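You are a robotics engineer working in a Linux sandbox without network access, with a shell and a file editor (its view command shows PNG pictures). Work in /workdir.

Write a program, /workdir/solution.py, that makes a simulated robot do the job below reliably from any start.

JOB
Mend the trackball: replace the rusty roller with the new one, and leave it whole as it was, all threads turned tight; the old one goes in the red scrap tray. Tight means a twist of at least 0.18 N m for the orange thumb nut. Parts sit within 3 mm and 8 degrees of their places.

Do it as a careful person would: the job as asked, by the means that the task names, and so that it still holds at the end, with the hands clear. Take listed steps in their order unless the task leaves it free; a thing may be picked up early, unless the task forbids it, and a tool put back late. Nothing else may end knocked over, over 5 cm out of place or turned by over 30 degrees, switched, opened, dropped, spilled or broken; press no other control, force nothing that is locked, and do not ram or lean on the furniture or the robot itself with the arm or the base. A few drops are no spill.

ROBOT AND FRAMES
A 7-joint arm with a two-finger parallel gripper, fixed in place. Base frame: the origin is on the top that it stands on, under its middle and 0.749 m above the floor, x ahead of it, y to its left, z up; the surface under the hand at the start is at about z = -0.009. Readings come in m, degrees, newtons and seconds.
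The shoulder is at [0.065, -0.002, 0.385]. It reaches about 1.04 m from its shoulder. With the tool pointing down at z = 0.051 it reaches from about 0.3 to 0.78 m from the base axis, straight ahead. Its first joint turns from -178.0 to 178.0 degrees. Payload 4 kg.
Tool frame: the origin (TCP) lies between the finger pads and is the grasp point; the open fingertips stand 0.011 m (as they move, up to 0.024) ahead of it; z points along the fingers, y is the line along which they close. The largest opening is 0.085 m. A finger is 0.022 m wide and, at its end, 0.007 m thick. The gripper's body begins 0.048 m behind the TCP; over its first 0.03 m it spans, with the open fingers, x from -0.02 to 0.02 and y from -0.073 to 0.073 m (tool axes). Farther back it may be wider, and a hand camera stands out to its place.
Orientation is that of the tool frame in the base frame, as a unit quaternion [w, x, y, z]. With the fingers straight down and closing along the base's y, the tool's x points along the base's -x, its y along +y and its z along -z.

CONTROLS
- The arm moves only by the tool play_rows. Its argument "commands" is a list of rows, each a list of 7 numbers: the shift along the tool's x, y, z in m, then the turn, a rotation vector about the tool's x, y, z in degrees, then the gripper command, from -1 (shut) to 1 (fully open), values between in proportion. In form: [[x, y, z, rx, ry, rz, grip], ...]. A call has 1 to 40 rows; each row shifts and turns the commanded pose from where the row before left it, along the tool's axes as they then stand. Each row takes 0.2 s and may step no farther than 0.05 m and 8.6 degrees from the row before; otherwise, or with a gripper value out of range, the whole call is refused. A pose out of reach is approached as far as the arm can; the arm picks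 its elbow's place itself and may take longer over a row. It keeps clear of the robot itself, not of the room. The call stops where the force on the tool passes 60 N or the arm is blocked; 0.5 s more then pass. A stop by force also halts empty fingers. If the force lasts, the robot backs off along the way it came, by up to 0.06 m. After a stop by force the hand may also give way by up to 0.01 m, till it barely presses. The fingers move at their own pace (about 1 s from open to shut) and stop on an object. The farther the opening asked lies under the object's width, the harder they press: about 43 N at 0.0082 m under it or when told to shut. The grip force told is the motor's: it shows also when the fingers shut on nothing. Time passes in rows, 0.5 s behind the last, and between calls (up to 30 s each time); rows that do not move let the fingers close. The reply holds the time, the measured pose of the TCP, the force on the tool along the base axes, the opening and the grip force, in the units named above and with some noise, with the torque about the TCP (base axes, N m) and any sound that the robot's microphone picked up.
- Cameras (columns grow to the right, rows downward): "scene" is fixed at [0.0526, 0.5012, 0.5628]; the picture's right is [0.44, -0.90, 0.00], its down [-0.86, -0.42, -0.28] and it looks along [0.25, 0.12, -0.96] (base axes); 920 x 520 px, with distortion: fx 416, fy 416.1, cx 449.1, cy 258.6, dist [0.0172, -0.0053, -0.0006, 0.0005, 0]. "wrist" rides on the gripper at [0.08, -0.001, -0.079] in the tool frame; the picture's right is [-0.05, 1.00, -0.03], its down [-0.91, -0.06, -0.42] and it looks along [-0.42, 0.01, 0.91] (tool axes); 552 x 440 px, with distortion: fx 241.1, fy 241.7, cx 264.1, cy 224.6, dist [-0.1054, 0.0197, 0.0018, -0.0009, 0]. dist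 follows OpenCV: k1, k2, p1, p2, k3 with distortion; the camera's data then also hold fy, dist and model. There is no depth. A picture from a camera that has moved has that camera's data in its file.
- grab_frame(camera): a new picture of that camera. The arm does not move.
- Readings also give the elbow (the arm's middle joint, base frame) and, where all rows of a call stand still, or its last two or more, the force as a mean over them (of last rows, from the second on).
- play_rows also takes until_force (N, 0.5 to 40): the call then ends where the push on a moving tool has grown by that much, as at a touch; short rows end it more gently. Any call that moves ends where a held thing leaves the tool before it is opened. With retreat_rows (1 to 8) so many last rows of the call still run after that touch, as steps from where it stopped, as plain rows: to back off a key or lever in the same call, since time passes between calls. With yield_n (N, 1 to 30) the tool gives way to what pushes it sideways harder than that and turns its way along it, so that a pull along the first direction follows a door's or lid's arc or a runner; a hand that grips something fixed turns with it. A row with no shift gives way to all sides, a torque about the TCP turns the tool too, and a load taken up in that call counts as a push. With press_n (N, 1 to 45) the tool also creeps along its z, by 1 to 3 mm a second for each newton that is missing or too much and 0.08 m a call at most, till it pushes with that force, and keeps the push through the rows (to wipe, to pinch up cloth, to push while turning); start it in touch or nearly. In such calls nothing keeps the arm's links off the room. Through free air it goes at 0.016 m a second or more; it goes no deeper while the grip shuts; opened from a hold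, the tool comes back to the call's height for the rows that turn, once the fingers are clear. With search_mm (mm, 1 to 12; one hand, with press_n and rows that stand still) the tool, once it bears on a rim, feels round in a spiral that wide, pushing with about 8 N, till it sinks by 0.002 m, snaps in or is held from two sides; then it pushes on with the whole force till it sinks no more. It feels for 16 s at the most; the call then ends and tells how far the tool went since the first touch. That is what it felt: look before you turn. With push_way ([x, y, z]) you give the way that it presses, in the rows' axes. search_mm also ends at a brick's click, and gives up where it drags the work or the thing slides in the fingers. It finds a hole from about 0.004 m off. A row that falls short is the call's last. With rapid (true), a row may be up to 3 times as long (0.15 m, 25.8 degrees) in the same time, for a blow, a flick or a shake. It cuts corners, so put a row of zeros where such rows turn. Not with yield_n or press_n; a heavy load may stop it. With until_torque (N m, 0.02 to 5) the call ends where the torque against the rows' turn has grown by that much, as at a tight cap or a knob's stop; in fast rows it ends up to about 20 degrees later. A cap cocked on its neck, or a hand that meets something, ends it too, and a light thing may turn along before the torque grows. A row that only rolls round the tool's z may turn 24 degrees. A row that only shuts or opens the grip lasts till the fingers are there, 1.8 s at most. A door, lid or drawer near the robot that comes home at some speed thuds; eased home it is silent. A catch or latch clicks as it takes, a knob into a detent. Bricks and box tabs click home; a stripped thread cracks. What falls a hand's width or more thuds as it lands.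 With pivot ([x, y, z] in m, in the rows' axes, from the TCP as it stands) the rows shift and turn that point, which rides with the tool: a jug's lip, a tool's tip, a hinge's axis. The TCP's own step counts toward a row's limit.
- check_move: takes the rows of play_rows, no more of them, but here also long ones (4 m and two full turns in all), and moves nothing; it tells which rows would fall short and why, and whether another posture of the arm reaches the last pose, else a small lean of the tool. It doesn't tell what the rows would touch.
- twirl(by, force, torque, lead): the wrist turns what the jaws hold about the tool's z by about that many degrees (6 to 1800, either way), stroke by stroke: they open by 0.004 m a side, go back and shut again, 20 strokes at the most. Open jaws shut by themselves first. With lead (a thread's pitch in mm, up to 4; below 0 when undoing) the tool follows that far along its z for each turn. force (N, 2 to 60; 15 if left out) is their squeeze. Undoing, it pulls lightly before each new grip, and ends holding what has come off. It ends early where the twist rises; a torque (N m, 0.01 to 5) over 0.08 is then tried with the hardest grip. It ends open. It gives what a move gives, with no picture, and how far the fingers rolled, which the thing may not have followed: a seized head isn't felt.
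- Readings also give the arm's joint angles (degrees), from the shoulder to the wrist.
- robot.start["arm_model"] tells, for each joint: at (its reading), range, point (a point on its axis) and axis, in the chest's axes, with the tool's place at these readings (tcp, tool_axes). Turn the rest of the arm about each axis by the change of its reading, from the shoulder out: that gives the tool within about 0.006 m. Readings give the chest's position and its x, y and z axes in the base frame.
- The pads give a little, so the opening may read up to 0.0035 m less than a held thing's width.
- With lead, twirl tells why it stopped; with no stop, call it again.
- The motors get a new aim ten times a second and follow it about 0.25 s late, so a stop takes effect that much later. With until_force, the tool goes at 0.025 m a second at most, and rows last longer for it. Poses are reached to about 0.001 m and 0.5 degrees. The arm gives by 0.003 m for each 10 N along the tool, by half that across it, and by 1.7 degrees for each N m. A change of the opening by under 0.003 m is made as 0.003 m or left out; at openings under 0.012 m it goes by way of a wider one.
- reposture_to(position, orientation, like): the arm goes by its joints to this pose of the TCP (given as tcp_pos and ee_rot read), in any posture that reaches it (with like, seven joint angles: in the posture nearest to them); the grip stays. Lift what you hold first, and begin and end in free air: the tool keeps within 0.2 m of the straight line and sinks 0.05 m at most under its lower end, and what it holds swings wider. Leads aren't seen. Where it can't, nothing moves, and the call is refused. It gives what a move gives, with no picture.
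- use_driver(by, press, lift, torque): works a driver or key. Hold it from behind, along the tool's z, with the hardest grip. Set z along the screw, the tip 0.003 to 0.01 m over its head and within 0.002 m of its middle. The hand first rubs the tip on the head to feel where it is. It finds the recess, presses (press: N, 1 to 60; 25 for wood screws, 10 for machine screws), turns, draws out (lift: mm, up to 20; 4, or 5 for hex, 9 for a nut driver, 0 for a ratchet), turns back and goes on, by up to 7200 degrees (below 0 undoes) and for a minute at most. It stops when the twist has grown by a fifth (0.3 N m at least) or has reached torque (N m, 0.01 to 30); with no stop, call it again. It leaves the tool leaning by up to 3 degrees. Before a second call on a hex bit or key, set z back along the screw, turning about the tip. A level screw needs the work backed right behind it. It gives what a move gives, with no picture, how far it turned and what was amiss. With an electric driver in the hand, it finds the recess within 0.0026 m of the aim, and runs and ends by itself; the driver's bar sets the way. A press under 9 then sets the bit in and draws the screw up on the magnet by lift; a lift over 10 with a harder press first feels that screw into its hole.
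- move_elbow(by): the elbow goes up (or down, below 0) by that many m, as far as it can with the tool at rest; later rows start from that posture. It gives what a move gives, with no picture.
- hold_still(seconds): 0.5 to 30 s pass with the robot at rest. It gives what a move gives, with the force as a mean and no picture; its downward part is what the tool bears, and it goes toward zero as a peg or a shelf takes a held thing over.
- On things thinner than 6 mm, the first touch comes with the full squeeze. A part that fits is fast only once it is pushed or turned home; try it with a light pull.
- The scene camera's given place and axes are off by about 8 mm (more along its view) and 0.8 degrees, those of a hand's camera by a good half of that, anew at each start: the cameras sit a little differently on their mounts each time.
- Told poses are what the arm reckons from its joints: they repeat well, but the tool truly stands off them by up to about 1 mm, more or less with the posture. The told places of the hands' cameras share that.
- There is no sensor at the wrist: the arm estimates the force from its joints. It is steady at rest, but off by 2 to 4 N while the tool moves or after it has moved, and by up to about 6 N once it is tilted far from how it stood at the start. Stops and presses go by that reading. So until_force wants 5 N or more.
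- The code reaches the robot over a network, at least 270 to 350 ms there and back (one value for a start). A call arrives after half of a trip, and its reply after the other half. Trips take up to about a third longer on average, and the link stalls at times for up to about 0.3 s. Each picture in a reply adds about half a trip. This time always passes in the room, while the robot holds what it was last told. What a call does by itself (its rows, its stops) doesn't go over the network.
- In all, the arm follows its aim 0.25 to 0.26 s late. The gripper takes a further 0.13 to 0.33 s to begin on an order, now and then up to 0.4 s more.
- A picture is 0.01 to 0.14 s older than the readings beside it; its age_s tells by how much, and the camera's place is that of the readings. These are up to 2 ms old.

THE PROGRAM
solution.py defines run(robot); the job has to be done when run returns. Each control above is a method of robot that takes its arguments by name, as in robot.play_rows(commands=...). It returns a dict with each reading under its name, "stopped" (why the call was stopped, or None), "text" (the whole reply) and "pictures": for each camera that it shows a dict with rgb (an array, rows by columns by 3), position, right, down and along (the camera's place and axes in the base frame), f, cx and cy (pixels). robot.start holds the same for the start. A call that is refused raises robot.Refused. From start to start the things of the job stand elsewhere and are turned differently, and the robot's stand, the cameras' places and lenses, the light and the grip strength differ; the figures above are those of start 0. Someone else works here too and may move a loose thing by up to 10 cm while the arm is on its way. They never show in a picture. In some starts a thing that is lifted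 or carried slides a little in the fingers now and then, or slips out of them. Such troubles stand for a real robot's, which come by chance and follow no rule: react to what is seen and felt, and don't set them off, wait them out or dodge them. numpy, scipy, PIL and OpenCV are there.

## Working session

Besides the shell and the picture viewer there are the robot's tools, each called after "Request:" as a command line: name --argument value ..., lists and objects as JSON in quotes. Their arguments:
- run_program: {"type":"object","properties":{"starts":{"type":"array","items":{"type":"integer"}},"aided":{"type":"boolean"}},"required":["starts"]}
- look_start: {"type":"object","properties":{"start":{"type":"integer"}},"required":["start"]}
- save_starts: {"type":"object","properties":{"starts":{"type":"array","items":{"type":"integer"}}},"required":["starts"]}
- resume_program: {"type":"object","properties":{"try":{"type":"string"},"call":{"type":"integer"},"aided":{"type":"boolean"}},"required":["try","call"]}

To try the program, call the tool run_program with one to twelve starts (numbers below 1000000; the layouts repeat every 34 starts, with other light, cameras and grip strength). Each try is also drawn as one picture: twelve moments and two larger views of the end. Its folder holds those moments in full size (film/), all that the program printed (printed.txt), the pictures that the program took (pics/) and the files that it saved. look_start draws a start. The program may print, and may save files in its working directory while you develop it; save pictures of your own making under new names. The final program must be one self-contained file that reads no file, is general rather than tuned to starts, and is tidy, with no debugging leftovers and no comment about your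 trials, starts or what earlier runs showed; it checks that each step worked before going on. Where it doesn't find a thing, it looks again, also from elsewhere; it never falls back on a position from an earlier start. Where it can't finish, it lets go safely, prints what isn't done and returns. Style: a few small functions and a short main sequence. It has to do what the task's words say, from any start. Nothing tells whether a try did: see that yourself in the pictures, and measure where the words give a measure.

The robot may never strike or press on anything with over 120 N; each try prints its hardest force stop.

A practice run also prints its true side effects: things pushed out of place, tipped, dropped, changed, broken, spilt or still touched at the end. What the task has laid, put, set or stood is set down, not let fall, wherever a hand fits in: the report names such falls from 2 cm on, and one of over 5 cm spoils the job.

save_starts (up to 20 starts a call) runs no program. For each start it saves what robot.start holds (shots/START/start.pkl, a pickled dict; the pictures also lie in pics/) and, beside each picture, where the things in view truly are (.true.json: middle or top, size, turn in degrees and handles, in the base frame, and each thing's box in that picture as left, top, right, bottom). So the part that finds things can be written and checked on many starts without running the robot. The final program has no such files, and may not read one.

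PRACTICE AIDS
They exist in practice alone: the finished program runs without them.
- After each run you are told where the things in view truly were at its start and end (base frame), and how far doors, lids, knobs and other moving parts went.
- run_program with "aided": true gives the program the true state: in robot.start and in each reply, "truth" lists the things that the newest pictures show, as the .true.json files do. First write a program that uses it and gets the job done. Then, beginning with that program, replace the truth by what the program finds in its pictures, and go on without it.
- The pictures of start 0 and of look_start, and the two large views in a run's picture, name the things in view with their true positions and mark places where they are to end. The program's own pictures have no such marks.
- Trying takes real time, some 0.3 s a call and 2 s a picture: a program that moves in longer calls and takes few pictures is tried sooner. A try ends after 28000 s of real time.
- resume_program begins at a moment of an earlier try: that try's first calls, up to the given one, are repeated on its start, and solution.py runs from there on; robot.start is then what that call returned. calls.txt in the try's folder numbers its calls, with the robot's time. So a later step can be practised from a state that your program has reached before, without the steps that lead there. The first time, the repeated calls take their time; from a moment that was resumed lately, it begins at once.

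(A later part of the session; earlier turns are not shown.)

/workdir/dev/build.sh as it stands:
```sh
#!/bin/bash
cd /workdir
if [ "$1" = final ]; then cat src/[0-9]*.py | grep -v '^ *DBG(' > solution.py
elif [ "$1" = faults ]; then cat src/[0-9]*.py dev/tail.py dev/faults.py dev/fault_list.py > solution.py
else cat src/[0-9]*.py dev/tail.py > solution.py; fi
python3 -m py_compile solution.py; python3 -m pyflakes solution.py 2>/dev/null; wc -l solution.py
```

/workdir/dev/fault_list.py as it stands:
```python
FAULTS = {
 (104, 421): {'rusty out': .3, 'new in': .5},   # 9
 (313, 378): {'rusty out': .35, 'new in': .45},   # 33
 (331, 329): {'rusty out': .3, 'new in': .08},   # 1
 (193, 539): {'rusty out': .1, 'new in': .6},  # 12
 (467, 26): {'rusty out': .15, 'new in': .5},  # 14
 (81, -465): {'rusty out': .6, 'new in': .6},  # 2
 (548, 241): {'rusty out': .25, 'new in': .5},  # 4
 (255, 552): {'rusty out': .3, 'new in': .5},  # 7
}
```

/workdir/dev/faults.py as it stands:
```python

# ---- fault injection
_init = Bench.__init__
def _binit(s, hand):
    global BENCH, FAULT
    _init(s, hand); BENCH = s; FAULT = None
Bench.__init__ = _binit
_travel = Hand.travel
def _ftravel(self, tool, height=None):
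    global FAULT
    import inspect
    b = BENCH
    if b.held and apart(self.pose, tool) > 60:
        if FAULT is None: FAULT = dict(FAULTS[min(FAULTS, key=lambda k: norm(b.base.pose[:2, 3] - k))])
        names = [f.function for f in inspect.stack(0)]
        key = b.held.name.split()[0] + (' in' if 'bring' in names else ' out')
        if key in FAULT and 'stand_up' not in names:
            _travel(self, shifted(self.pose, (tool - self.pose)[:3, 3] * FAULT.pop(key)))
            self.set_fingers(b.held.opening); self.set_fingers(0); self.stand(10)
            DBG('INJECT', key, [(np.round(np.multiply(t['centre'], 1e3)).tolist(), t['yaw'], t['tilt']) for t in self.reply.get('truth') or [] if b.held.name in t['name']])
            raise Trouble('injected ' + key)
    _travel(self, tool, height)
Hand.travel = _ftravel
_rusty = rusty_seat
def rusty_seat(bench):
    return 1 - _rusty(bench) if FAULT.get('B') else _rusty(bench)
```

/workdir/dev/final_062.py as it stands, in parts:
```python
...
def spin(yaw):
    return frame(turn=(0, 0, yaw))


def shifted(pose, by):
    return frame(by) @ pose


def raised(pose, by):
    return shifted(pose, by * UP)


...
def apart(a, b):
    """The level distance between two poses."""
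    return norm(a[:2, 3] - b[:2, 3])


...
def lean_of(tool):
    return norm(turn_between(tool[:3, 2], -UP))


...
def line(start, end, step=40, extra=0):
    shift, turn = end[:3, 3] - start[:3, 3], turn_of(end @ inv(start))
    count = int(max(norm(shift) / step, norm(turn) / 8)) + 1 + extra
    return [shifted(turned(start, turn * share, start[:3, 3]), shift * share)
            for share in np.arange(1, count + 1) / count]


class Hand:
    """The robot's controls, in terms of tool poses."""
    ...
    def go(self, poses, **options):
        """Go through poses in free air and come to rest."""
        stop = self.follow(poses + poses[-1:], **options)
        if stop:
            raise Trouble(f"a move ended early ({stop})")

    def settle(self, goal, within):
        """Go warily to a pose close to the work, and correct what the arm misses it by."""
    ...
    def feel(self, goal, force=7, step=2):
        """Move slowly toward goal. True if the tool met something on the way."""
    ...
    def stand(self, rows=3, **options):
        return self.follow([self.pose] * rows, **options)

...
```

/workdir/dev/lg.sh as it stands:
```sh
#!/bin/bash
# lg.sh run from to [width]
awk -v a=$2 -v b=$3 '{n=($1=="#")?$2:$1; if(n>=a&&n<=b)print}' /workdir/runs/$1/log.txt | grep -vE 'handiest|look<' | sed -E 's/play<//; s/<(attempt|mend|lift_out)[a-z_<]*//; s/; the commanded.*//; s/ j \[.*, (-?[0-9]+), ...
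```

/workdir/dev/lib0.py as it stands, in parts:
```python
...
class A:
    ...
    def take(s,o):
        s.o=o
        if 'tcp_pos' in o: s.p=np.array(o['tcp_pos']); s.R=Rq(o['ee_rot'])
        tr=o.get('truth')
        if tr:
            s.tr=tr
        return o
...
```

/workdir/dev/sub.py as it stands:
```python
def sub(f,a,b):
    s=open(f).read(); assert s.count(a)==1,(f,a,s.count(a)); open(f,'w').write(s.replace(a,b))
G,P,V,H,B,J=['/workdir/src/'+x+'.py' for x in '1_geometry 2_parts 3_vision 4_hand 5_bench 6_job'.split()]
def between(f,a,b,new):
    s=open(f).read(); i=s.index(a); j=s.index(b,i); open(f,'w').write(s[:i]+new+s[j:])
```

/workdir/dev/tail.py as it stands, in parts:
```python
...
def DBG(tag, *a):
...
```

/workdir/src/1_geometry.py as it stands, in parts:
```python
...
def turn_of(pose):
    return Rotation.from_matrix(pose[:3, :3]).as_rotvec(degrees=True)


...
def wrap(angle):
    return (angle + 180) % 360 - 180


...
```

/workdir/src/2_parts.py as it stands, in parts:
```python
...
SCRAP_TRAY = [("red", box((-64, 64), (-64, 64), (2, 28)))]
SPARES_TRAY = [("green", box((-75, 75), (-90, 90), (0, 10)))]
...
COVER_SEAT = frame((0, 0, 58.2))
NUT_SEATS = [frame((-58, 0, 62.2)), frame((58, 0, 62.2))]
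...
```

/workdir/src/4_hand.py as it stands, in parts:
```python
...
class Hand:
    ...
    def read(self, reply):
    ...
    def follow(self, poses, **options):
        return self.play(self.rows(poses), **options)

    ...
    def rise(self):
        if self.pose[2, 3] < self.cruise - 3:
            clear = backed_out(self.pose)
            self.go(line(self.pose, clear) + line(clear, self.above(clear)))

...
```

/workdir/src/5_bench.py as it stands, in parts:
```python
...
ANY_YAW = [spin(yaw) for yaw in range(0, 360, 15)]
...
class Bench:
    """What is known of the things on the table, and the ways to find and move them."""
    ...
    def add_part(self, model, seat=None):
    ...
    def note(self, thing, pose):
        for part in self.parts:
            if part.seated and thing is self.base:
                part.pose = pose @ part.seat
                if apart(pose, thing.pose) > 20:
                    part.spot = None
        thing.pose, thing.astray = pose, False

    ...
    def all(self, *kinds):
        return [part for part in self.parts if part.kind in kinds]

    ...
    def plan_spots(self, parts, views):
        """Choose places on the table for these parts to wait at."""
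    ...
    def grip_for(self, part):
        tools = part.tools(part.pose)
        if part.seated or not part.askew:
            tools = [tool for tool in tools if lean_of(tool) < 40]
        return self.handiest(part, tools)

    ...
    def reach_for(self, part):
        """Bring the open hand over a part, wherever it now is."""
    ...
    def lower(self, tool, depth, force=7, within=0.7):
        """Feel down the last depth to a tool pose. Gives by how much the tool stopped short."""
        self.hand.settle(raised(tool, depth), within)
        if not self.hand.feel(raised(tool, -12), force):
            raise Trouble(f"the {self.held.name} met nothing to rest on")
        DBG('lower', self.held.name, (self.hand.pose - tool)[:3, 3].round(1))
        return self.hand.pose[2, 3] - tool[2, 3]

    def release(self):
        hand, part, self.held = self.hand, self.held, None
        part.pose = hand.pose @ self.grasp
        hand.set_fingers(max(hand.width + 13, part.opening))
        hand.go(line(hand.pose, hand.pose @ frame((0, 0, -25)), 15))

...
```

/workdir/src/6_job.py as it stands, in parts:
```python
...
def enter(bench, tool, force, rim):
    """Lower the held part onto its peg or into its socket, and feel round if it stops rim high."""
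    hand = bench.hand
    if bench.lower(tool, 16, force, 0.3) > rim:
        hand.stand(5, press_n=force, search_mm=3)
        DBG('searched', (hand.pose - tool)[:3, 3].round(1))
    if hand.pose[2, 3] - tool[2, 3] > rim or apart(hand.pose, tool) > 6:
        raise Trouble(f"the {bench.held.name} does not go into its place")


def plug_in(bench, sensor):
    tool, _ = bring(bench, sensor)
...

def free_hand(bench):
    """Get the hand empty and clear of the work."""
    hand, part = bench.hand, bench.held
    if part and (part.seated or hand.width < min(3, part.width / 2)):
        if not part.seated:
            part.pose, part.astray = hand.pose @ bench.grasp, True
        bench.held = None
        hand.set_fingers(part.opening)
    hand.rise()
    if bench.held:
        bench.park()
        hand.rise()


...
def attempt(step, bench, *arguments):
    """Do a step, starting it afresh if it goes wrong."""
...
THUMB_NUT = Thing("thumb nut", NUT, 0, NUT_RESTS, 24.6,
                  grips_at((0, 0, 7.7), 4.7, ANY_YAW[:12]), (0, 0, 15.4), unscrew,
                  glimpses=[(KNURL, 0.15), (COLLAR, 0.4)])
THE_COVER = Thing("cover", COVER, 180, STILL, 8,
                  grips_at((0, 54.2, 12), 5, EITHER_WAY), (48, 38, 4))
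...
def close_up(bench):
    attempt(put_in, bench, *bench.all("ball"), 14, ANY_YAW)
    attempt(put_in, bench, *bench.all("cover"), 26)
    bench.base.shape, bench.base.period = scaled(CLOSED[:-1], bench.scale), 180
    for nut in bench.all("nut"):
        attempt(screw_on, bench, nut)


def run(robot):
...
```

```bash
cd /workdir && dev/lg.sh 063_start4110 613 652 170; echo; dev/lg.sh 063_start4092 563 616 170
```

```text
613 t1490 spring<tighten<screw_on 1  [34.4,-691.3,95.8] F [-2.1,0.9,1.1] T -0.04 w39.6 j 72,-137
614 t1495 tighten<screw_on 12  [34.3,-691.2,95.9] F [-1.8,1.8,-0.3] T 0.03 w39.6 j 80,99
615 t1497 set_fingers<tighten<screw_on 1  [34.5,-690.9,95.4] F [-1.96,2.49,-0.18] T 0.02 w25.6 j 80,99
616 t1498 spring<tighten<screw_on 1  [34.4,-692.6,95.3] F [-1.9,10.1,18.4] T -0.06 w25.6 j 80,100
617 t1504 tighten<screw_on 19 {'until_torque': 0.28} [32.8,-692.9,95.0] F [-2.5,7.7,17.0] T -0.15 w25.6 j 74,-114
618 t1505 tighten<screw_on 1  [32.8,-692.9,95.0] F [-3.8,8.0,17.6] T -0.03 w25.6 j 74,-118
619 t1506 tighten<screw_on 1  [32.8,-692.9,95.0] F [-4.2,10.2,17.3] T 0.0 w25.6 j 74,-121
620 t1508 tighten<screw_on 1  [32.9,-692.9,95.0] F [-3.7,9.3,17.7] T 0.08 w25.6 j 74,-125
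621 t1508 tighten<screw_on 1  [32.9,-692.8,94.9] F [-3.3,8.3,17.9] T 0.01 w25.6 j 73,-129
622 t1510 tighten<screw_on 1  [32.9,-692.8,94.9] F [-2.0,9.0,18.6] T 0.02 w25.6 j 73,-133
623 t1511 tighten<screw_on 1  [32.9,-692.7,94.9] F [-3.0,8.3,17.0] T -0.01 w25.6 j 73,-137
  # 623 push [-3.   8.3 17. ] -0.8 -124 0.03 0.28 
624 t1512 spring<tighten<screw_on 1  [33.6,-692.1,94.8] F [-2.9,-0.7,0.0] T -0.04 w25.6 j 73,-138
625 t1513 set_fingers<tighten<screw_on 1  [34.5,-692.0,95.6] F [-2.26,0.72,-0.46] T -0.05 w39.3 j 73,-137
  # 625 nip 0.08 [0.02 0.05 0.13 0.06 0.07 0.04] -0.05 
626 t1514 spring<tighten<screw_on 1  [34.4,-692.0,95.7] F [-1.6,1.4,0.1] T -0.05 w39.3 j 73,-137
627 t1520 tighten<screw_on 12  [34.2,-691.2,95.4] F [-1.9,2.6,0.4] T 0.09 w39.3 j 80,99
628 t1522 set_fingers<tighten<screw_on 1  [34.4,-692.1,96.1] F [-1.63,0.99,0.43] T 0.05 w25.6 j 80,99
629 t1523 spring<tighten<screw_on 1  [34.4,-692.2,96.1] F [-0.7,9.5,19.8] T 0.04 w25.6 j 80,99
630 t1527 tighten<screw_on 19 {'until_torque': 0.28} [34.2,-692.9,95.4] F [-1.3,0.8,4.6] T -0.11 w25.6 j 74,-100 STOP 19: torque
631 t1528 spring<tighten<screw_on 1  [34.7,-695.9,95.2] F [0.8,0.8,17.6] T -0.3 w25.6 j 74,-100
632 t1530 tighten<screw_on 1  [33.9,-697.5,95.0] F [-1.0,-0.4,17.4] T 0.17 w25.6 j 74,-103
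633 t1531 tighten<screw_on 1  [33.4,-697.9,94.8] F [-0.5,1.4,15.0] T 0.5 w25.6 j 74,-107
634 t1532 tighten<screw_on 1  [33.2,-697.8,94.7] F [-3.4,0.5,18.3] T 0.5 w25.6 j 74,-111
635 t1533 tighten<screw_on 1  [32.9,-697.3,94.5] F [-2.7,-1.5,13.3] T 0.21 w25.6 j 73,-115
636 t1534 tighten<screw_on 1  [32.6,-697.4,94.4] F [-3.5,1.7,17.6] T 0.21 w25.6 j 74,-119
637 t1535 tighten<screw_on 1  [32.2,-697.8,94.1] F [-3.1,5.8,20.2] T 0.37 w25.6 j 73,-122
  # 637 push [-3.1  5.8 20.2] -1.6 -107 0.09 0.28 
638 t1536 spring<tighten<screw_on 1  [33.0,-694.1,93.8] F [-1.4,4.3,1.5] T 0.25 w25.6 j 73,-123
639 t1538 set_fingers<tighten<screw_on 1  [33.4,-693.8,95.3] F [-0.91,1.8,-0.13] T 0.05 w39.3 j 74,-123
  # 639 nip 0.27 [0.12 0.45 0.45 0.16 0.16 0.32] 0.05 
640 t1539 spring<tighten<screw_on 1  [33.4,-693.7,95.1] F [-0.8,1.5,0.6] T 0.06 w39.3 j 74,-123
641 t1544 tighten<screw_on 11  [34.0,-693.6,95.1] F [-1.4,2.1,0.0] T 0.09 w39.3 j 81,99
642 t1546 set_fingers<tighten<screw_on 1  [34.9,-693.5,95.8] F [-1.03,1.86,0.23] T 0.06 w26.4 j 81,99
643 t1547 spring<tighten<screw_on 1  [35.0,-696.4,95.7] F [0.1,1.9,17.7] T -0.2 w26.4 j 80,99
644 t1548 tighten<screw_on 1  [33.9,-697.5,95.5] F [-3.5,-0.6,18.8] T 0.01 w26.4 j 80,96
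645 t1550 tighten<screw_on 1  [33.5,-697.7,95.3] F [-0.4,-0.8,15.4] T 0.01 w26.4 j 80,92
646 t1550 tighten<screw_on 1  [33.2,-697.7,95.0] F [-3.5,-0.8,17.9] T 0.33 w26.4 j 80,88
647 t1552 tighten<screw_on 1  [33.1,-697.3,94.8] F [-3.6,1.7,17.9] T 0.5 w26.4 j 80,84
648 t1553 tighten<screw_on 1  [33.0,-696.8,94.6] F [-1.2,0.0,14.9] T 0.02 w26.4 j 80,80
649 t1554 tighten<screw_on 1  [33.7,-696.3,94.4] F [-2.5,7.0,18.7] T 0.42 w26.4 j 80,76
  # 649 push [-2.5  7.  18.7] -1.3 96 0.09 0.28 
650 t1555 spring<tighten<screw_on 1  [33.9,-693.8,94.0] F [-2.7,5.9,1.1] T 0.15 w26.4 j 80,75
651 t1556 set_fingers<tighten<screw_on 1  [33.9,-693.8,96.0] F [-1.12,2.23,-0.28] T -0.02 w38.7 j 80,75
  # 651 nip 0.34 [0.03 0.03 0.35 0.52 0.04 0.44] -0.02 
652 t1561 travel<find<screw_on 19  [42.0,-626.9,147.3] F [-1.73,2.88,0.19] T 0.0 w38.7 j 73,-27

563 t1322 spring<tighten<screw_on 1  [212.1,596.4,82.6] F [-0.6,-0.8,0.8] T -0.03 w36.0 j 57,-148
564 t1327 tighten<screw_on 12  [212.0,595.9,82.7] F [1.5,-1.7,1.4] T 0.12 w36.0 j 76,82
565 t1329 set_fingers<tighten<screw_on 1  [211.9,595.8,82.6] F [1.44,-1.58,1.51] T 0.12 w22.7 j 76,82
566 t1330 spring<tighten<screw_on 1  [212.4,597.2,82.6] F [0.7,-7.6,22.4] T 0.07 w22.7 j 76,83
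567 t1334 tighten<screw_on 19 {'until_torque': 0.28} [213.3,600.4,81.4] F [-0.2,-0.6,1.5] T -0.21 w22.7 j 65,-72 STOP 16: torque
568 t1335 spring<tighten<screw_on 1  [214.5,603.3,81.4] F [1.0,-6.7,21.2] T 0.02 w22.7 j 65,-72
569 t1336 tighten<screw_on 1  [214.8,604.9,81.3] F [2.3,-1.0,19.1] T 0.3 w23.2 j 64,-76
570 t1337 tighten<screw_on 1  [215.0,605.7,81.2] F [3.0,1.0,19.1] T 0.45 w23.2 j 63,-79
571 t1338 tighten<screw_on 1  [215.5,605.8,81.1] F [0.7,0.9,19.5] T 0.35 w23.2 j 63,-83
572 t1339 tighten<screw_on 1  [215.4,605.6,80.7] F [2.6,0.7,17.4] T 0.35 w23.5 j 62,-87
573 t1340 tighten<screw_on 1  [215.5,605.5,80.4] F [-0.8,-1.6,16.8] T 0.3 w23.5 j 62,-91
574 t1341 tighten<screw_on 1  [215.5,605.5,79.9] F [0.9,0.4,16.8] T 0.32 w23.5 j 62,-95
  # 574 push [ 0.9  0.4 16.8] -2.7 -64 0.12 0.28 
575 t1343 spring<tighten<screw_on 1  [213.6,601.3,81.0] F [-0.7,0.0,0.1] T -0.18 w23.5 j 62,-95
576 t1345 set_fingers<tighten<screw_on 1  [213.2,600.7,81.6] F [-0.05,-1.13,-0.51] T 0.1 w36.5 j 63,-95
  # 576 nip 0.23 [0.2  0.35 0.25 0.25 0.2  0.22] 0.1 
577 t1346 spring<tighten<screw_on 1  [213.6,600.7,83.0] F [0.2,-0.5,1.4] T 0.13 w36.5 j 63,-95
578 t1351 tighten<screw_on 10  [213.9,600.7,82.5] F [0.5,-0.9,1.2] T -0.08 w36.5 j 76,82
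579 t1352 set_fingers<tighten<screw_on 1  [213.8,600.8,82.9] F [1.51,-0.7,1.58] T -0.15 w23.5 j 76,82
580 t1354 spring<tighten<screw_on 1  [214.0,601.7,82.9] F [0.4,-6.8,22.7] T -0.05 w23.5 j 76,82
581 t1354 tighten<screw_on 1  [214.6,604.1,82.5] F [1.2,-2.3,21.3] T 0.23 w23.5 j 76,79
582 t1356 tighten<screw_on 1  [214.7,604.0,81.8] F [2.8,-3.4,21.5] T 0.26 w23.5 j 75,74
583 t1357 tighten<screw_on 1  [214.7,604.0,81.3] F [3.5,-0.4,19.8] T 0.2 w23.5 j 75,70
584 t1358 tighten<screw_on 1  [214.8,604.1,80.8] F [1.6,-3.8,19.8] T 0.21 w23.2 j 75,66
585 t1359 tighten<screw_on 1  [214.8,604.2,80.5] F [3.0,-0.5,16.7] T 0.21 w23.2 j 75,63
586 t1360 tighten<screw_on 1  [214.4,604.4,80.4] F [2.1,-0.5,15.9] T 0.28 w22.7 j 74,59
  # 586 push [ 2.1 -0.5 15.9] -2.2 97 -0.08 0.25 
587 t1362 spring<tighten<screw_on 1  [213.9,600.7,82.1] F [1.9,-0.9,0.5] T 0.0 w22.7 j 74,58
588 t1364 set_fingers<tighten<screw_on 1  [214.0,601.1,82.2] F [0.85,-0.33,-0.23] T 0.05 w36.0 j 75,59
  # 588 nip 0.18 [0.18 0.21 0.15 0.16 0.16 0.23] 0.05 
589 t1365 spring<tighten<screw_on 1  [214.0,601.1,82.5] F [-0.4,1.2,0.2] T 0.03 w36.0 j 75,59
590 t1366 tighten<screw_on 3  [214.1,600.8,83.2] F [1.7,0.0,1.1] T 0.01 w36.0 j 77,82
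591 t1368 set_fingers<tighten<screw_on 1  [214.3,600.9,83.5] F [1.49,0.42,0.8] T -0.02 w23.2 j 77,82
592 t1369 spring<tighten<screw_on 1  [214.4,602.7,83.5] F [0.8,-6.4,22.5] T -0.03 w23.2 j 77,82
593 t1370 tighten<screw_on 19 {'until_torque': 0.28} [213.6,604.5,83.3] F [1.1,-1.6,1.8] T -0.04 w23.2 j 77,76 STOP 2: torque
594 t1371 spring<tighten<screw_on 1  [215.1,606.6,83.2] F [0.3,-5.2,23.3] T -0.03 w23.2 j 77,76
595 t1372 tighten<screw_on 1  [216.0,608.4,83.1] F [0.7,-1.8,20.9] T 0.2 w23.2 j 76,73
596 t1373 tighten<screw_on 1  [215.8,608.4,83.1] F [0.8,-2.6,20.5] T 0.39 w23.2 j 76,69
597 t1374 tighten<screw_on 1  [215.9,608.5,82.6] F [2.7,-3.6,21.8] T 0.4 w23.5 j 75,65
598 t1375 tighten<screw_on 1  [216.0,608.6,82.2] F [2.7,-2.1,19.6] T 0.22 w23.5 j 76,61
599 t1376 tighten<screw_on 1  [215.8,608.6,81.7] F [1.9,-1.0,18.6] T 0.11 w23.5 j 75,56
600 t1378 tighten<screw_on 1  [216.0,609.0,81.2] F [3.1,1.8,17.6] T 0.2 w23.5 j 75,53
  # 600 push [ 3.1  1.8 17.6] -1.4 90 0.01 0.28 
601 t1379 spring<tighten<screw_on 1  [214.4,605.0,82.9] F [0.7,0.1,-0.4] T -0.03 w23.5 j 75,52
602 t1382 set_fingers<tighten<screw_on 1  [214.5,605.1,82.8] F [1.44,-1.32,0.34] T 0.12 w36.0 j 75,52
  # 602 nip 0.11 [ 0.08  0.27  0.28  0.1  -0.01  0.08] 0.12 
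603 t1383 spring<tighten<screw_on 1  [214.6,605.2,83.2] F [-0.1,-0.9,0.6] T 0.13 w36.0 j 75,52
604 t1384 tighten<screw_on 3  [214.4,605.1,82.8] F [3.0,-0.2,1.9] T -0.03 w36.0 j 77,82
605 t1386 set_fingers<tighten<screw_on 1  [214.5,605.0,82.6] F [3.04,0.0,1.68] T 0.0 w23.2 j 77,82
606 t1387 spring<tighten<screw_on 1  [214.7,606.4,82.6] F [0.8,-5.1,21.5] T -0.02 w23.2 j 78,82
607 t1388 tighten<screw_on 19 {'until_torque': 0.27} [215.5,607.2,81.2] F [1.5,-1.5,-0.2] T 0.12 w22.7 j 76,73 STOP 3: torque
608 t1389 spring<tighten<screw_on 1  [215.9,608.6,81.2] F [1.7,-7.3,20.0] T 0.01 w22.7 j 76,74
609 t1390 tighten<screw_on 1  [216.6,610.6,81.2] F [1.6,-0.6,21.1] T 0.37 w23.2 j 76,70
610 t1391 tighten<screw_on 1  [216.4,610.6,80.9] F [0.9,-2.7,18.4] T 0.39 w23.2 j 75,66
611 t1392 tighten<screw_on 1  [216.7,610.7,80.4] F [2.1,-2.0,20.0] T 0.49 w23.5 j 75,62
612 t1393 tighten<screw_on 1  [216.7,610.9,80.0] F [3.0,0.1,16.8] T 0.38 w23.5 j 76,58
613 t1394 tighten<screw_on 1  [216.6,611.1,79.7] F [3.1,-0.6,16.2] T 0.42 w23.5 j 75,54
614 t1395 tighten<screw_on 1  [216.6,611.4,79.3] F [1.2,0.5,16.5] T 0.29 w23.5 j 75,51
  # 614 push [ 1.2  0.5 16.5] -3.3 88 -0.03 0.27 
615 t1397 spring<tighten<screw_on 1  [215.4,607.3,81.1] F [0.5,0.1,0.6] T -0.09 w23.5 j 75,50
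616 t1399 set_fingers<tighten<screw_on 1  [215.5,607.5,80.9] F [1.69,-0.46,-1.22] T 0.0 w36.5 j 75,50
  # 616 nip 0.4 [0.37 0.39 0.49 0.38 0.42 0.29] 0.0 
```

```bash
cd /workdir && sed -n 300,325p runs/062_start4104/calls.txt | tr '\n' ';'; echo; grep -h 'lower thumb nut' runs/06[03]*/log.txt runs/04[0-8]*/log.txt 2>/dev/null | wc -l; for f in runs/0[3-6]*/log.txt; do grep -A14 '# [0-9]* stud' $f | grep -E 'lower|searched'; done | sed 's/\]//; s/\[/ /' | awk '{print $3, int($NF*2+100.5)/2-50}' | sort -k1,1 -k2,2n | uniq -c; cat > solution.py <<'EOF'
def run(robot):
    print(robot.start["tcp_pos"], robot.start["wrist_force"], robot.start.get("stopped"))
    r = robot.grab_frame(camera="wrist")
    for t in r.get("truth") or []:
        if "base" in t["name"] or "nut" in t["name"]:
            print(t["name"], t["centre"], t["yaw"])
EOF
```

```text
300 849.4 s play_rows;301 851.0 s play_rows;302 852.9 s play_rows;303 856.3 s play_rows;304 856.6 s grab_frame;305 859.9 s play_rows;306 865.1 s play_rows;307 867.4 s play_rows;308 869.2 s play_rows;309 871.1 s play_rows;310 873.9 s play_rows;311 874.3 s grab_frame;312 878.4 s play_rows;313 878.7 s grab_frame;314 881.7 s play_rows;315 882.9 s play_rows;316 885.8 s play_rows;317 903.2 s play_rows;318 904.9 s play_rows;319 907.3 s play_rows;320 907.7 s grab_frame;321 912.7 s play_rows;322 917.2 s play_rows;323 918.3 s play_rows;324 919.7 s play_rows;325 921.2 s play_rows;
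319
      1 lower -1
      5 lower -0.5
     18 lower 0
     11 lower 0.5
      8 lower 1
     11 lower 1.5
      2 lower 2
      1 lower 4.5
      3 lower 5.5
      1 lower 6
      1 lower 8.5
     62 play<feel<lower<enter<screw_on 0
      4 play<settle<lower<enter -157.5
      1 play<settle<lower<enter -134.5
      3 play<settle<lower<enter -130.5
      1 play<settle<lower<enter -129.5
      2 play<settle<lower<enter -117.5
      2 play<settle<lower<enter -116.5
      2 play<settle<lower<enter -113.5
      2 play<settle<lower<enter -112.5
      3 play<settle<lower<enter -109.5
      1 play<settle<lower<enter -108.5
      1 play<settle<lower<enter -96.5
      5 play<settle<lower<enter -95.5
      4 play<settle<lower<enter -82.5
      3 play<settle<lower<enter -77.5
      2 play<settle<lower<enter -76.5
      1 play<settle<lower<enter -75.5
      3 play<settle<lower<enter -74.5
      4 play<settle<lower<enter -72.5
      1 play<settle<lower<enter -66.5
      3 play<settle<lower<enter -65.5
      1 play<settle<lower<enter -64.5
      1 play<settle<lower<enter -63.5
      1 play<settle<lower<enter -62.5
      1 play<settle<lower<enter -59.5
      4 play<settle<lower<enter -57.5
      1 play<settle<lower<enter -54.5
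      3 play<settle<lower<enter -53.5
      4 play<settle<lower<enter -51.5
      1 play<settle<lower<enter -46
      2 play<settle<lower<enter -43
      2 play<settle<lower<enter -42
      2 play<settle<lower<enter -24
      2 play<settle<lower<enter -23
      6 play<settle<lower<enter -20
      2 play<settle<lower<enter -19
      4 play<settle<lower<enter -18
      4 play<settle<lower<enter -17
      3 play<settle<lower<enter -11
      4 play<settle<lower<enter -10
      6 play<settle<lower<enter -9
      4 play<settle<lower<enter -8
      4 play<settle<lower<enter -7
      3 play<settle<lower<enter -5
      8 play<settle<lower<enter -4
      1 play<settle<lower<enter 1
      3 play<settle<lower<enter 2
      2 play<settle<lower<enter 5
      4 play<settle<lower<enter 6
      1 play<settle<lower<enter 7
      1 play<settle<lower<enter 11
      2 play<settle<lower<enter 12
      1 play<settle<lower<enter 13
      4 play<settle<lower<enter 19
      2 play<settle<lower<enter 21
      4 play<settle<lower<enter 23
      1 play<settle<lower<enter 24
      1 play<settle<lower<enter 28
      3 play<settle<lower<enter 30
      1 play<settle<lower<enter 31
      1 play<settle<lower<enter 33
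      2 play<settle<lower<enter 34
      2 play<settle<lower<enter 36
      2 play<settle<lower<enter 37
      3 play<settle<lower<enter 54
      2 play<settle<lower<enter 55
      2 play<settle<lower<enter 56
      4 play<settle<lower<enter 57
      1 play<settle<lower<enter 58
      5 play<settle<lower<enter 59
      2 play<settle<lower<enter 60
      4 play<settle<lower<enter 63
      4 play<settle<lower<enter 66
      1 play<settle<lower<enter 76
      3 play<settle<lower<enter 77
      2 play<settle<lower<enter 87
      2 play<settle<lower<enter 88
      2 play<settle<lower<enter 92
      2 play<settle<lower<enter 93
      1 play<settle<lower<enter 106
      2 searched -0.5
      3 searched 0
      1 searched 2.5
```

Request:
resume_program --try "062_start4098" --call 501 --aided true

```text
start 4098: the program ran to its end; ended at 1136 s after 1 calls; force stops 0; side effects: tb nut0 is still touched; picture: runs/064_start4098/film.png
truly, at the start (base frame, m): trackball base middle [0.28, 0.518, 0.029], turned -102.0 degrees; new roller middle [0.472, 0.703, 0.012], turned -135.0 degrees; red ball middle [0.28, 0.518, 0.045], turned -102.0 degrees; trackball cover middle [0.28, 0.518, 0.059], turned -102.0 degrees; orange thumb nut middle [0.292, 0.574, 0.06], turned -102.0 degrees; orange thumb nut middle [0.267, 0.463, 0.06], turned -102.0 degrees; scrap top [0.084, 0.297, -0.004], turned -116.0 degrees; red scrap tray middle [0.084, 0.297, 0.007], turned -116.0 degrees
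truly, at the end (base frame, m): trackball base middle [0.28, 0.519, 0.029], turned -102.0 degrees; red ball middle [0.28, 0.519, 0.045], turned -102.0 degrees; trackball cover middle [0.28, 0.52, 0.059], turned -103.0 degrees; orange thumb nut middle [0.292, 0.576, 0.082], turned 139.0 degrees; orange thumb nut middle [0.268, 0.464, 0.06], turned -92.0 degrees; rusty roller middle [0.055, 0.288, 0.006], turned -86.0 degrees; scrap top [0.084, 0.297, -0.004], turned -116.0 degrees; spares tray middle [0.502, 0.678, 0.003], turned -135.0 degrees; trackball leaflet middle [0.472, 0.286, 0.125], turned -132.0 degrees; red scrap tray middle [0.084, 0.297, 0.007], turned -116.0 degrees
[0.2922, 0.5776, 0.1006] [2.2, -0.4, -0.6] None
trackball base [0.28, 0.519, 0.029] -102.0
orange thumb nut [0.292, 0.576, 0.082] 139.0
orange thumb nut [0.268, 0.464, 0.06] -92.0
```

```bash
cd /workdir && cp solution.py dev/probe.py && cp dev/final_062.py solution.py
```

```text
(no output)
```

```bash
cd /workdir && cp dev/final_062.py solution.py && cat >> solution.py <<'EOF'

def run(robot):
    hand = Hand(robot); hand.opening = 0
    def say(tag):
        print(tag, hand.pose[:3, 3].round(1), hand.force, [l[:200] for l in hand.reply["text"].split("\n") if not l.startswith(('chest', 'elbow', 'ee_rot', 'joint', 't:', 'tcp', 'wrist', 'mean', 'gr'))])
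        r = robot.grab_frame(camera="wrist")
        print('   ', [(t["name"][-4:], t["centre"], t["yaw"], t.get("tilt")) for t in r.get("truth") or [] if "base" in t["name"] or "nut" in t["name"]])
    tool = raised(hand.pose, -16)
    print('lean', lean_of(tool))
    hand.feel(raised(tool, -12), 12); say('feel')
    hand.stand(5, press_n=12, search_mm=3); say('search')
EOF
```

```text
(no output)
```

Request:
resume_program --try "062_start4098" --call 501 --aided true

```text
start 4098: the program ran to its end; ended at 1149 s after 4 calls; force stops 0; side effects: tb nut0 is still touched; picture: runs/065_start4098/film.png
truly, at the start (base frame, m): trackball base middle [0.28, 0.518, 0.029], turned -102.0 degrees; new roller middle [0.472, 0.703, 0.012], turned -135.0 degrees; red ball middle [0.28, 0.518, 0.045], turned -102.0 degrees; trackball cover middle [0.28, 0.518, 0.059], turned -102.0 degrees; orange thumb nut middle [0.292, 0.574, 0.06], turned -102.0 degrees; orange thumb nut middle [0.267, 0.463, 0.06], turned -102.0 degrees; scrap top [0.084, 0.297, -0.004], turned -116.0 degrees; red scrap tray middle [0.084, 0.297, 0.007], turned -116.0 degrees
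truly, at the end (base frame, m): trackball base middle [0.28, 0.516, 0.029], turned -103.0 degrees; red ball middle [0.28, 0.516, 0.045], turned -103.0 degrees; trackball cover middle [0.28, 0.517, 0.059], turned -103.0 degrees; orange thumb nut middle [0.293, 0.571, 0.066], turned 138.0 degrees; orange thumb nut middle [0.268, 0.461, 0.06], turned -93.0 degrees; rusty roller middle [0.055, 0.288, 0.006], turned -86.0 degrees; scrap top [0.084, 0.297, -0.004], turned -116.0 degrees; spares tray middle [0.502, 0.678, 0.003], turned -135.0 degrees; trackball leaflet middle [0.472, 0.286, 0.125], turned -132.0 degrees; red scrap tray middle [0.084, 0.297, 0.007], turned -116.0 degrees
lean 0.1620832505586061
feel [291.4 576.6  84.5] [1.8 0.  1.4] ["stopped in row 13: the force on the tool changed by as much as was asked; the commanded pose now lies on the row's line, as far along as the tool got"]
    [('base', [0.28, 0.52, 0.029], -102.0, 0), (' nut', [0.292, 0.575, 0.066], 139.0, 0), (' nut', [0.268, 0.464, 0.06], -92.0, 0)]
search [292.3 572.4  84.4] [ 1.81 -0.69  8.18] ['the tool went since the first touch: [0.0012, -0.0043, -0.0002]', 'stopped in row 5: it sank and bears again, or is held from two sides; the commanded pose is now the measured one']
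    [('base', [0.28, 0.516, 0.029], -103.0, 0), (' nut', [0.293, 0.571, 0.066], 138.0, 0), (' nut', [0.268, 0.461, 0.06], -93.0, 0)]
```

```bash
cd /workdir && cp solution.py dev/probe2.py && cp dev/final_062.py solution.py; for f in runs/0[3-6]*/log.txt; do grep -A16 '# [0-9]* stud' $f | grep -E '# [0-9]+ (stud|lower|searched)|search_mm' | grep -B3 searched | cut -c1-330 | sed "s|^|${f:5:13}|"; done
```

```text
035_start2051  # 291 stud stud [0.4 0.7] at [348.6, 390.5, 70.2] y-28
035_start2051  # 295 lower thumb nut [-0.2  0.4  8.7] 
035_start2051296 t808 play<enter<screw_on<attempt 5 {'press_n': 12, 'search_mm': 3} [347.4, 387.9, 92.2] F [-0.16, 0.01, 9.55] T 0.37 w26.0 j [43, 50, -16, 98, 21, 35, 6] the tool went since the first touch: [-0.001, -0.0029, -0.0062] stopped in row 5: it sank and bears again, or is held from two sides; the commanded pose i
035_start2051  # 296 searched [-1.2 -2.7  2.3] 
035_start2052  # 448 stud stud [ 0.5 -0.5] at [203.1, 591.8, 61.5] y76
035_start2052  # 453 lower thumb nut [-0.5  0.7  4.7] 
035_start2052454 t1095 play<enter<screw_on<attempt 5 {'press_n': 12, 'search_mm': 3} [197.0, 590.0, 82.8] F [0.56, 0.31, 8.22] T -0.31 w23.6 j [60, 66, -38, 69, 42, 58, -117] the tool went since the first touch: [-0.0054, -0.0023, -0.0001]
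035_start2052  # 454 searched [-5.7 -1.9 -0.3] 
037_start2052  # 414 stud stud [-0.9  0.3] at [179.4, 484.7, 61.4] y76
037_start2052  # 419 lower thumb nut [ 0.1 -0.4  5.4] 
037_start2052420 t1286 play<enter<screw_on<attempt 5 {'press_n': 12, 'search_mm': 3} [178.4, 483.5, 83.0] F [0.05, -1.63, 8.55] T -0.08 w23.2 j [64, 52, -20, 96, 27, 37, 22] the tool went since the first touch: [-0.0018, -0.0007, -0.0057] stopped in row 5: it sank and bears again, or is held from two sides; the commanded pose i
037_start2052  # 420 searched [-1.2 -0.8 -0.1] 
063_start4092  # 291 stud stud [0.9 0.4] at [178.9, 486.7, 61.2] y76
063_start4092  # 296 lower thumb nut [ 0.1 -0.4  5.7] 
063_start4092297 t826 play<enter<screw_on<attempt 5 {'press_n': 12, 'search_mm': 3} [178.6, 486.1, 83.1] F [0.96, -3.98, 7.97] T -0.08 w22.7 j [63, 53, -21, 95, 28, 37, -24] the tool went since the first touch: [-0.0004, -0.0007, -0.0059] stopped in row 5: it sank and bears again, or is held from two sides; the commanded pose i
063_start4092  # 297 searched [-0.4 -0.9  0.1] 
063_start4098  # 287 stud stud [ 0.8 -0.1] at [266.4, 464.5, 63.2] y77
063_start4098  # 292 lower thumb nut [ 0.3 -0.4  6.1] 
063_start4098293 t799 play<enter<screw_on<attempt 5 {'press_n': 12, 'search_mm': 3} [267.1, 463.8, 84.2] F [0.25, -3.08, 8.06] T -0.12 w23.7 j [56, 52, -15, 93, 20, 37, -20] the tool went since the first touch: [0.0003, -0.0008, -0.0062] stopped in row 5: it sank and bears again, or is held from two sides; the commanded pose i
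063_start4098  # 293 searched [ 0.5 -0.9  0.1] 
063_start4098  # 485 stud stud [1.  0.7] at [290.3, 573.4, 63.2] y77
063_start4098  # 490 lower thumb nut [ 0.1 -0.4  5.6] 
063_start4098491 t1132 play<enter<screw_on<attempt 5 {'press_n': 12, 'search_mm': 3} [289.7, 572.0, 84.7] F [1.06, -3.29, 8.3] T -0.03 w24.4 j [67, 61, -1, 67, 1, 52, -6] the tool went since the first touch: [-0.0003, -0.001, -0.0062] stopped in row 5: it sank and bears again, or is held from two sides; the commanded pose i
063_start4098  # 491 searched [-0.4 -1.  -0.4] 
```

```bash
cd /workdir && cp dev/final_062.py solution.py && cat >> solution.py <<'EOF'

def run(robot):
    hand = Hand(robot); hand.opening = 0
    tool = raised(hand.pose, -16)
    hand.feel(raised(tool, -12), 12)
    rng = np.random.default_rng(1)
    for k in range(48):
        hand.stand(3, yield_n=1)
        home = shifted(tool, (hand.pose - tool)[:3, 3] * [1, 1, 0])
        hand.go(line(hand.pose, raised(home, 16), 4))
        off = spin(rng.uniform(0, 360))[:3, 0] * rng.uniform(1, 2.6)
        aim = shifted(home, off)
        hand.settle(raised(aim, 16), 0.3)
        hand.feel(raised(aim, -12), 12)
        h = lambda: round(float(hand.pose[2, 3] - tool[2, 3]), 1)
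        out = [k % 3, round(float(norm(off)), 1), h()]
        if h() > 3:
            if k % 3:
                hand.stand(5, press_n=12, **({'yield_n': 2} if k % 3 == 2 else {})); out += ['press', h(), round(float(apart(hand.pose, aim)), 1)]
            if h() > 3:
                t = hand.reply['t']
                hand.stand(5, press_n=12, search_mm=3); out += ['search', h(), '%.0fs' % (hand.reply['t'] - t)]
            print(*out, 'drift %.1f' % apart(hand.pose, home))
            if h() > 3: print(hand.reply['stopped']); break
EOF
```

```text
(no output)
```

Request:
resume_program --try "062_start4098" --call 501 --aided true

```text
start 4098: the program ran to its end; ended at 1761 s after 333 calls; force stops 0; side effects: tb nut0 is still touched; picture: runs/066_start4098/film.png
truly, at the start (base frame, m): trackball base middle [0.28, 0.518, 0.029], turned -102.0 degrees; new roller middle [0.472, 0.703, 0.012], turned -135.0 degrees; red ball middle [0.28, 0.518, 0.045], turned -102.0 degrees; trackball cover middle [0.28, 0.518, 0.059], turned -102.0 degrees; orange thumb nut middle [0.292, 0.574, 0.06], turned -102.0 degrees; orange thumb nut middle [0.267, 0.463, 0.06], turned -102.0 degrees; scrap top [0.084, 0.297, -0.004], turned -116.0 degrees; red scrap tray middle [0.084, 0.297, 0.007], turned -116.0 degrees
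truly, at the end (base frame, m): trackball base middle [0.272, 0.513, 0.029], turned -97.0 degrees; red ball middle [0.272, 0.513, 0.045], turned -94.0 degrees; trackball cover middle [0.272, 0.514, 0.059], turned -98.0 degrees; orange thumb nut middle [0.292, 0.581, 0.061], turned 137.0 degrees; orange thumb nut middle [0.265, 0.457, 0.06], turned -87.0 degrees; rusty roller middle [0.055, 0.288, 0.006], turned -86.0 degrees; scrap top [0.084, 0.297, -0.004], turned -116.0 degrees; spares tray middle [0.502, 0.678, 0.003], turned -135.0 degrees; trackball leaflet middle [0.472, 0.286, 0.125], turned -132.0 degrees; red scrap tray middle [0.084, 0.297, 0.007], turned -116.0 degrees
0 2.5 7.3 search -0.4 5s drift 1.4
1 2.5 6.9 press 6.9 2.1 search -0.5 6s drift 0.9
2 1.7 5.6 press -0.4 1.5 drift 0.5
0 1.7 6.8 search -0.5 7s drift 2.8
0 2.3 6.9 search -0.5 7s drift 1.1
1 1.7 6.6 press 6.6 2.0 search -0.6 6s drift 0.9
2 1.6 5.6 press -0.7 1.4 drift 0.4
0 1.4 6.6 search -0.5 6s drift 1.2
2 2.6 6.8 press 6.6 2.9 search -0.9 4s drift 0.8
0 2.2 6.5 search -1.0 4s drift 0.4
2 2.6 6.5 press 6.7 2.4 search -2.6 14s drift 13.5
```

```bash
cd /workdir && cp solution.py dev/probe3.py && cp dev/final_062.py solution.py
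```

```text
(no output)
```

```bash
cd /workdir && cat > /tmp/e.py <<'EOF'
exec(open('dev/sub.py').read())
sub(J, '''    if bench.lower(tool, 16, force, 0.3) > rim:
        hand.stand(5, press_n=force, search_mm=3)
        DBG('searched', (hand.pose - tool)[:3, 3].round(1))
    if hand.pose[2, 3] - tool[2, 3] > rim or apart(hand.pose, tool) > 6:
''', '''    if bench.lower(tool, 16, force, 0.3) > rim:
        hand.stand(5, press_n=force, yield_n=2)
        DBG('eased', (hand.pose - tool)[:3, 3].round(1))
    if hand.pose[2, 3] - tool[2, 3] > rim:
        hand.stand(5, press_n=force, search_mm=3)
        DBG('searched', (hand.pose - tool)[:3, 3].round(1))
    if abs(hand.pose[2, 3] - tool[2, 3]) > rim or apart(hand.pose, tool) > 6:
''')
sub(J, '''def free_hand(bench):
''', '''def straighten(bench, cover, home):
    """Slide the trackball back by the cover's handle if it has turned along with a nut."""
    hand, base = bench.hand, bench.base
    for _ in range(3):
        bench.reach_for(cover)
        back = home @ inv(base.pose)
        DBG('straighten', round(apart(base.pose, home)), turn_of(back).round())
        if apart(base.pose, home) < 20 and norm(turn_of(back)) < 15:
            return
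        bench.take(cover, bench.grip_for(cover))
        hand.follow(line(hand.pose, back @ hand.pose, 3, extra=5), until_force=15)
        bench.release()
        bench.note(base, home)
    hand.rise()
    print("The trackball may not stand as it stood.")


def free_hand(bench):
''')
sub(J, '''    attempt(put_in, bench, *bench.all("ball"), 14, ANY_YAW)
    attempt(put_in, bench, *bench.all("cover"), 26)
''', '''    (cover, ball), home = bench.all("cover", "ball"), bench.base.pose
    attempt(put_in, bench, ball, 14, ANY_YAW)
    attempt(put_in, bench, cover, 26)
''')
sub(J, '''        attempt(screw_on, bench, nut)
''', '''        attempt(screw_on, bench, nut)
        attempt(straighten, bench, cover, home)
''')
EOF
python3 /tmp/e.py && grep -n -A3 'def all_yaws' src/*.py && cat > dev/t_straight.py <<'EOF'

def _run(robot):
    bench = Bench(Hand(robot))
    views = attempt(survey, bench)
    attempt(Bench.seek, bench, bench.scrap_tray, SCRAP_TRAY, views)
    attempt(Bench.seek, bench, bench.spares_tray, SPARES_TRAY, views)
    nuts = [bench.add_part(THUMB_NUT, seat) for seat in NUT_SEATS]
    cover = bench.add_part(THE_COVER, COVER_SEAT)
    bench.plan_spots([cover] + nuts, views)
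    home = bench.base.pose
    def true():
        T = [o for n, _, o in SPY.log if n == 'grab_frame'][-1].get('truth') or []
        b = [t for t in T if 'base' in t['name']][0]
        print(SPY.n, b['centre'][:2], b['yaw'], [(t['name'][-3:], round(wrap(t['yaw'] - b['yaw']))) for t in T if t['name'][-3:] in ('nut', 'ver')])
    true()
    for nut, by in zip(nuts, (-25, -40)):
        attempt(straighten, bench, cover, home @ nut.seat @ spin(by) @ inv(nut.seat)); true()
        attempt(straighten, bench, cover, home); true()
EOF
dev/build.sh && cat dev/t_straight.py >> solution.py
```

```text
src/3_vision.py:271:def all_yaws(pose, period=360):
src/3_vision.py-272-    yaws = sorted(range(-period // 2, period // 2, 15), key=abs) or [0]
src/3_vision.py-273-    return [turned(pose, (0, 0, yaw), pose[:3, 3]) for yaw in yaws]
src/3_vision.py-274-
1698 solution.py
```

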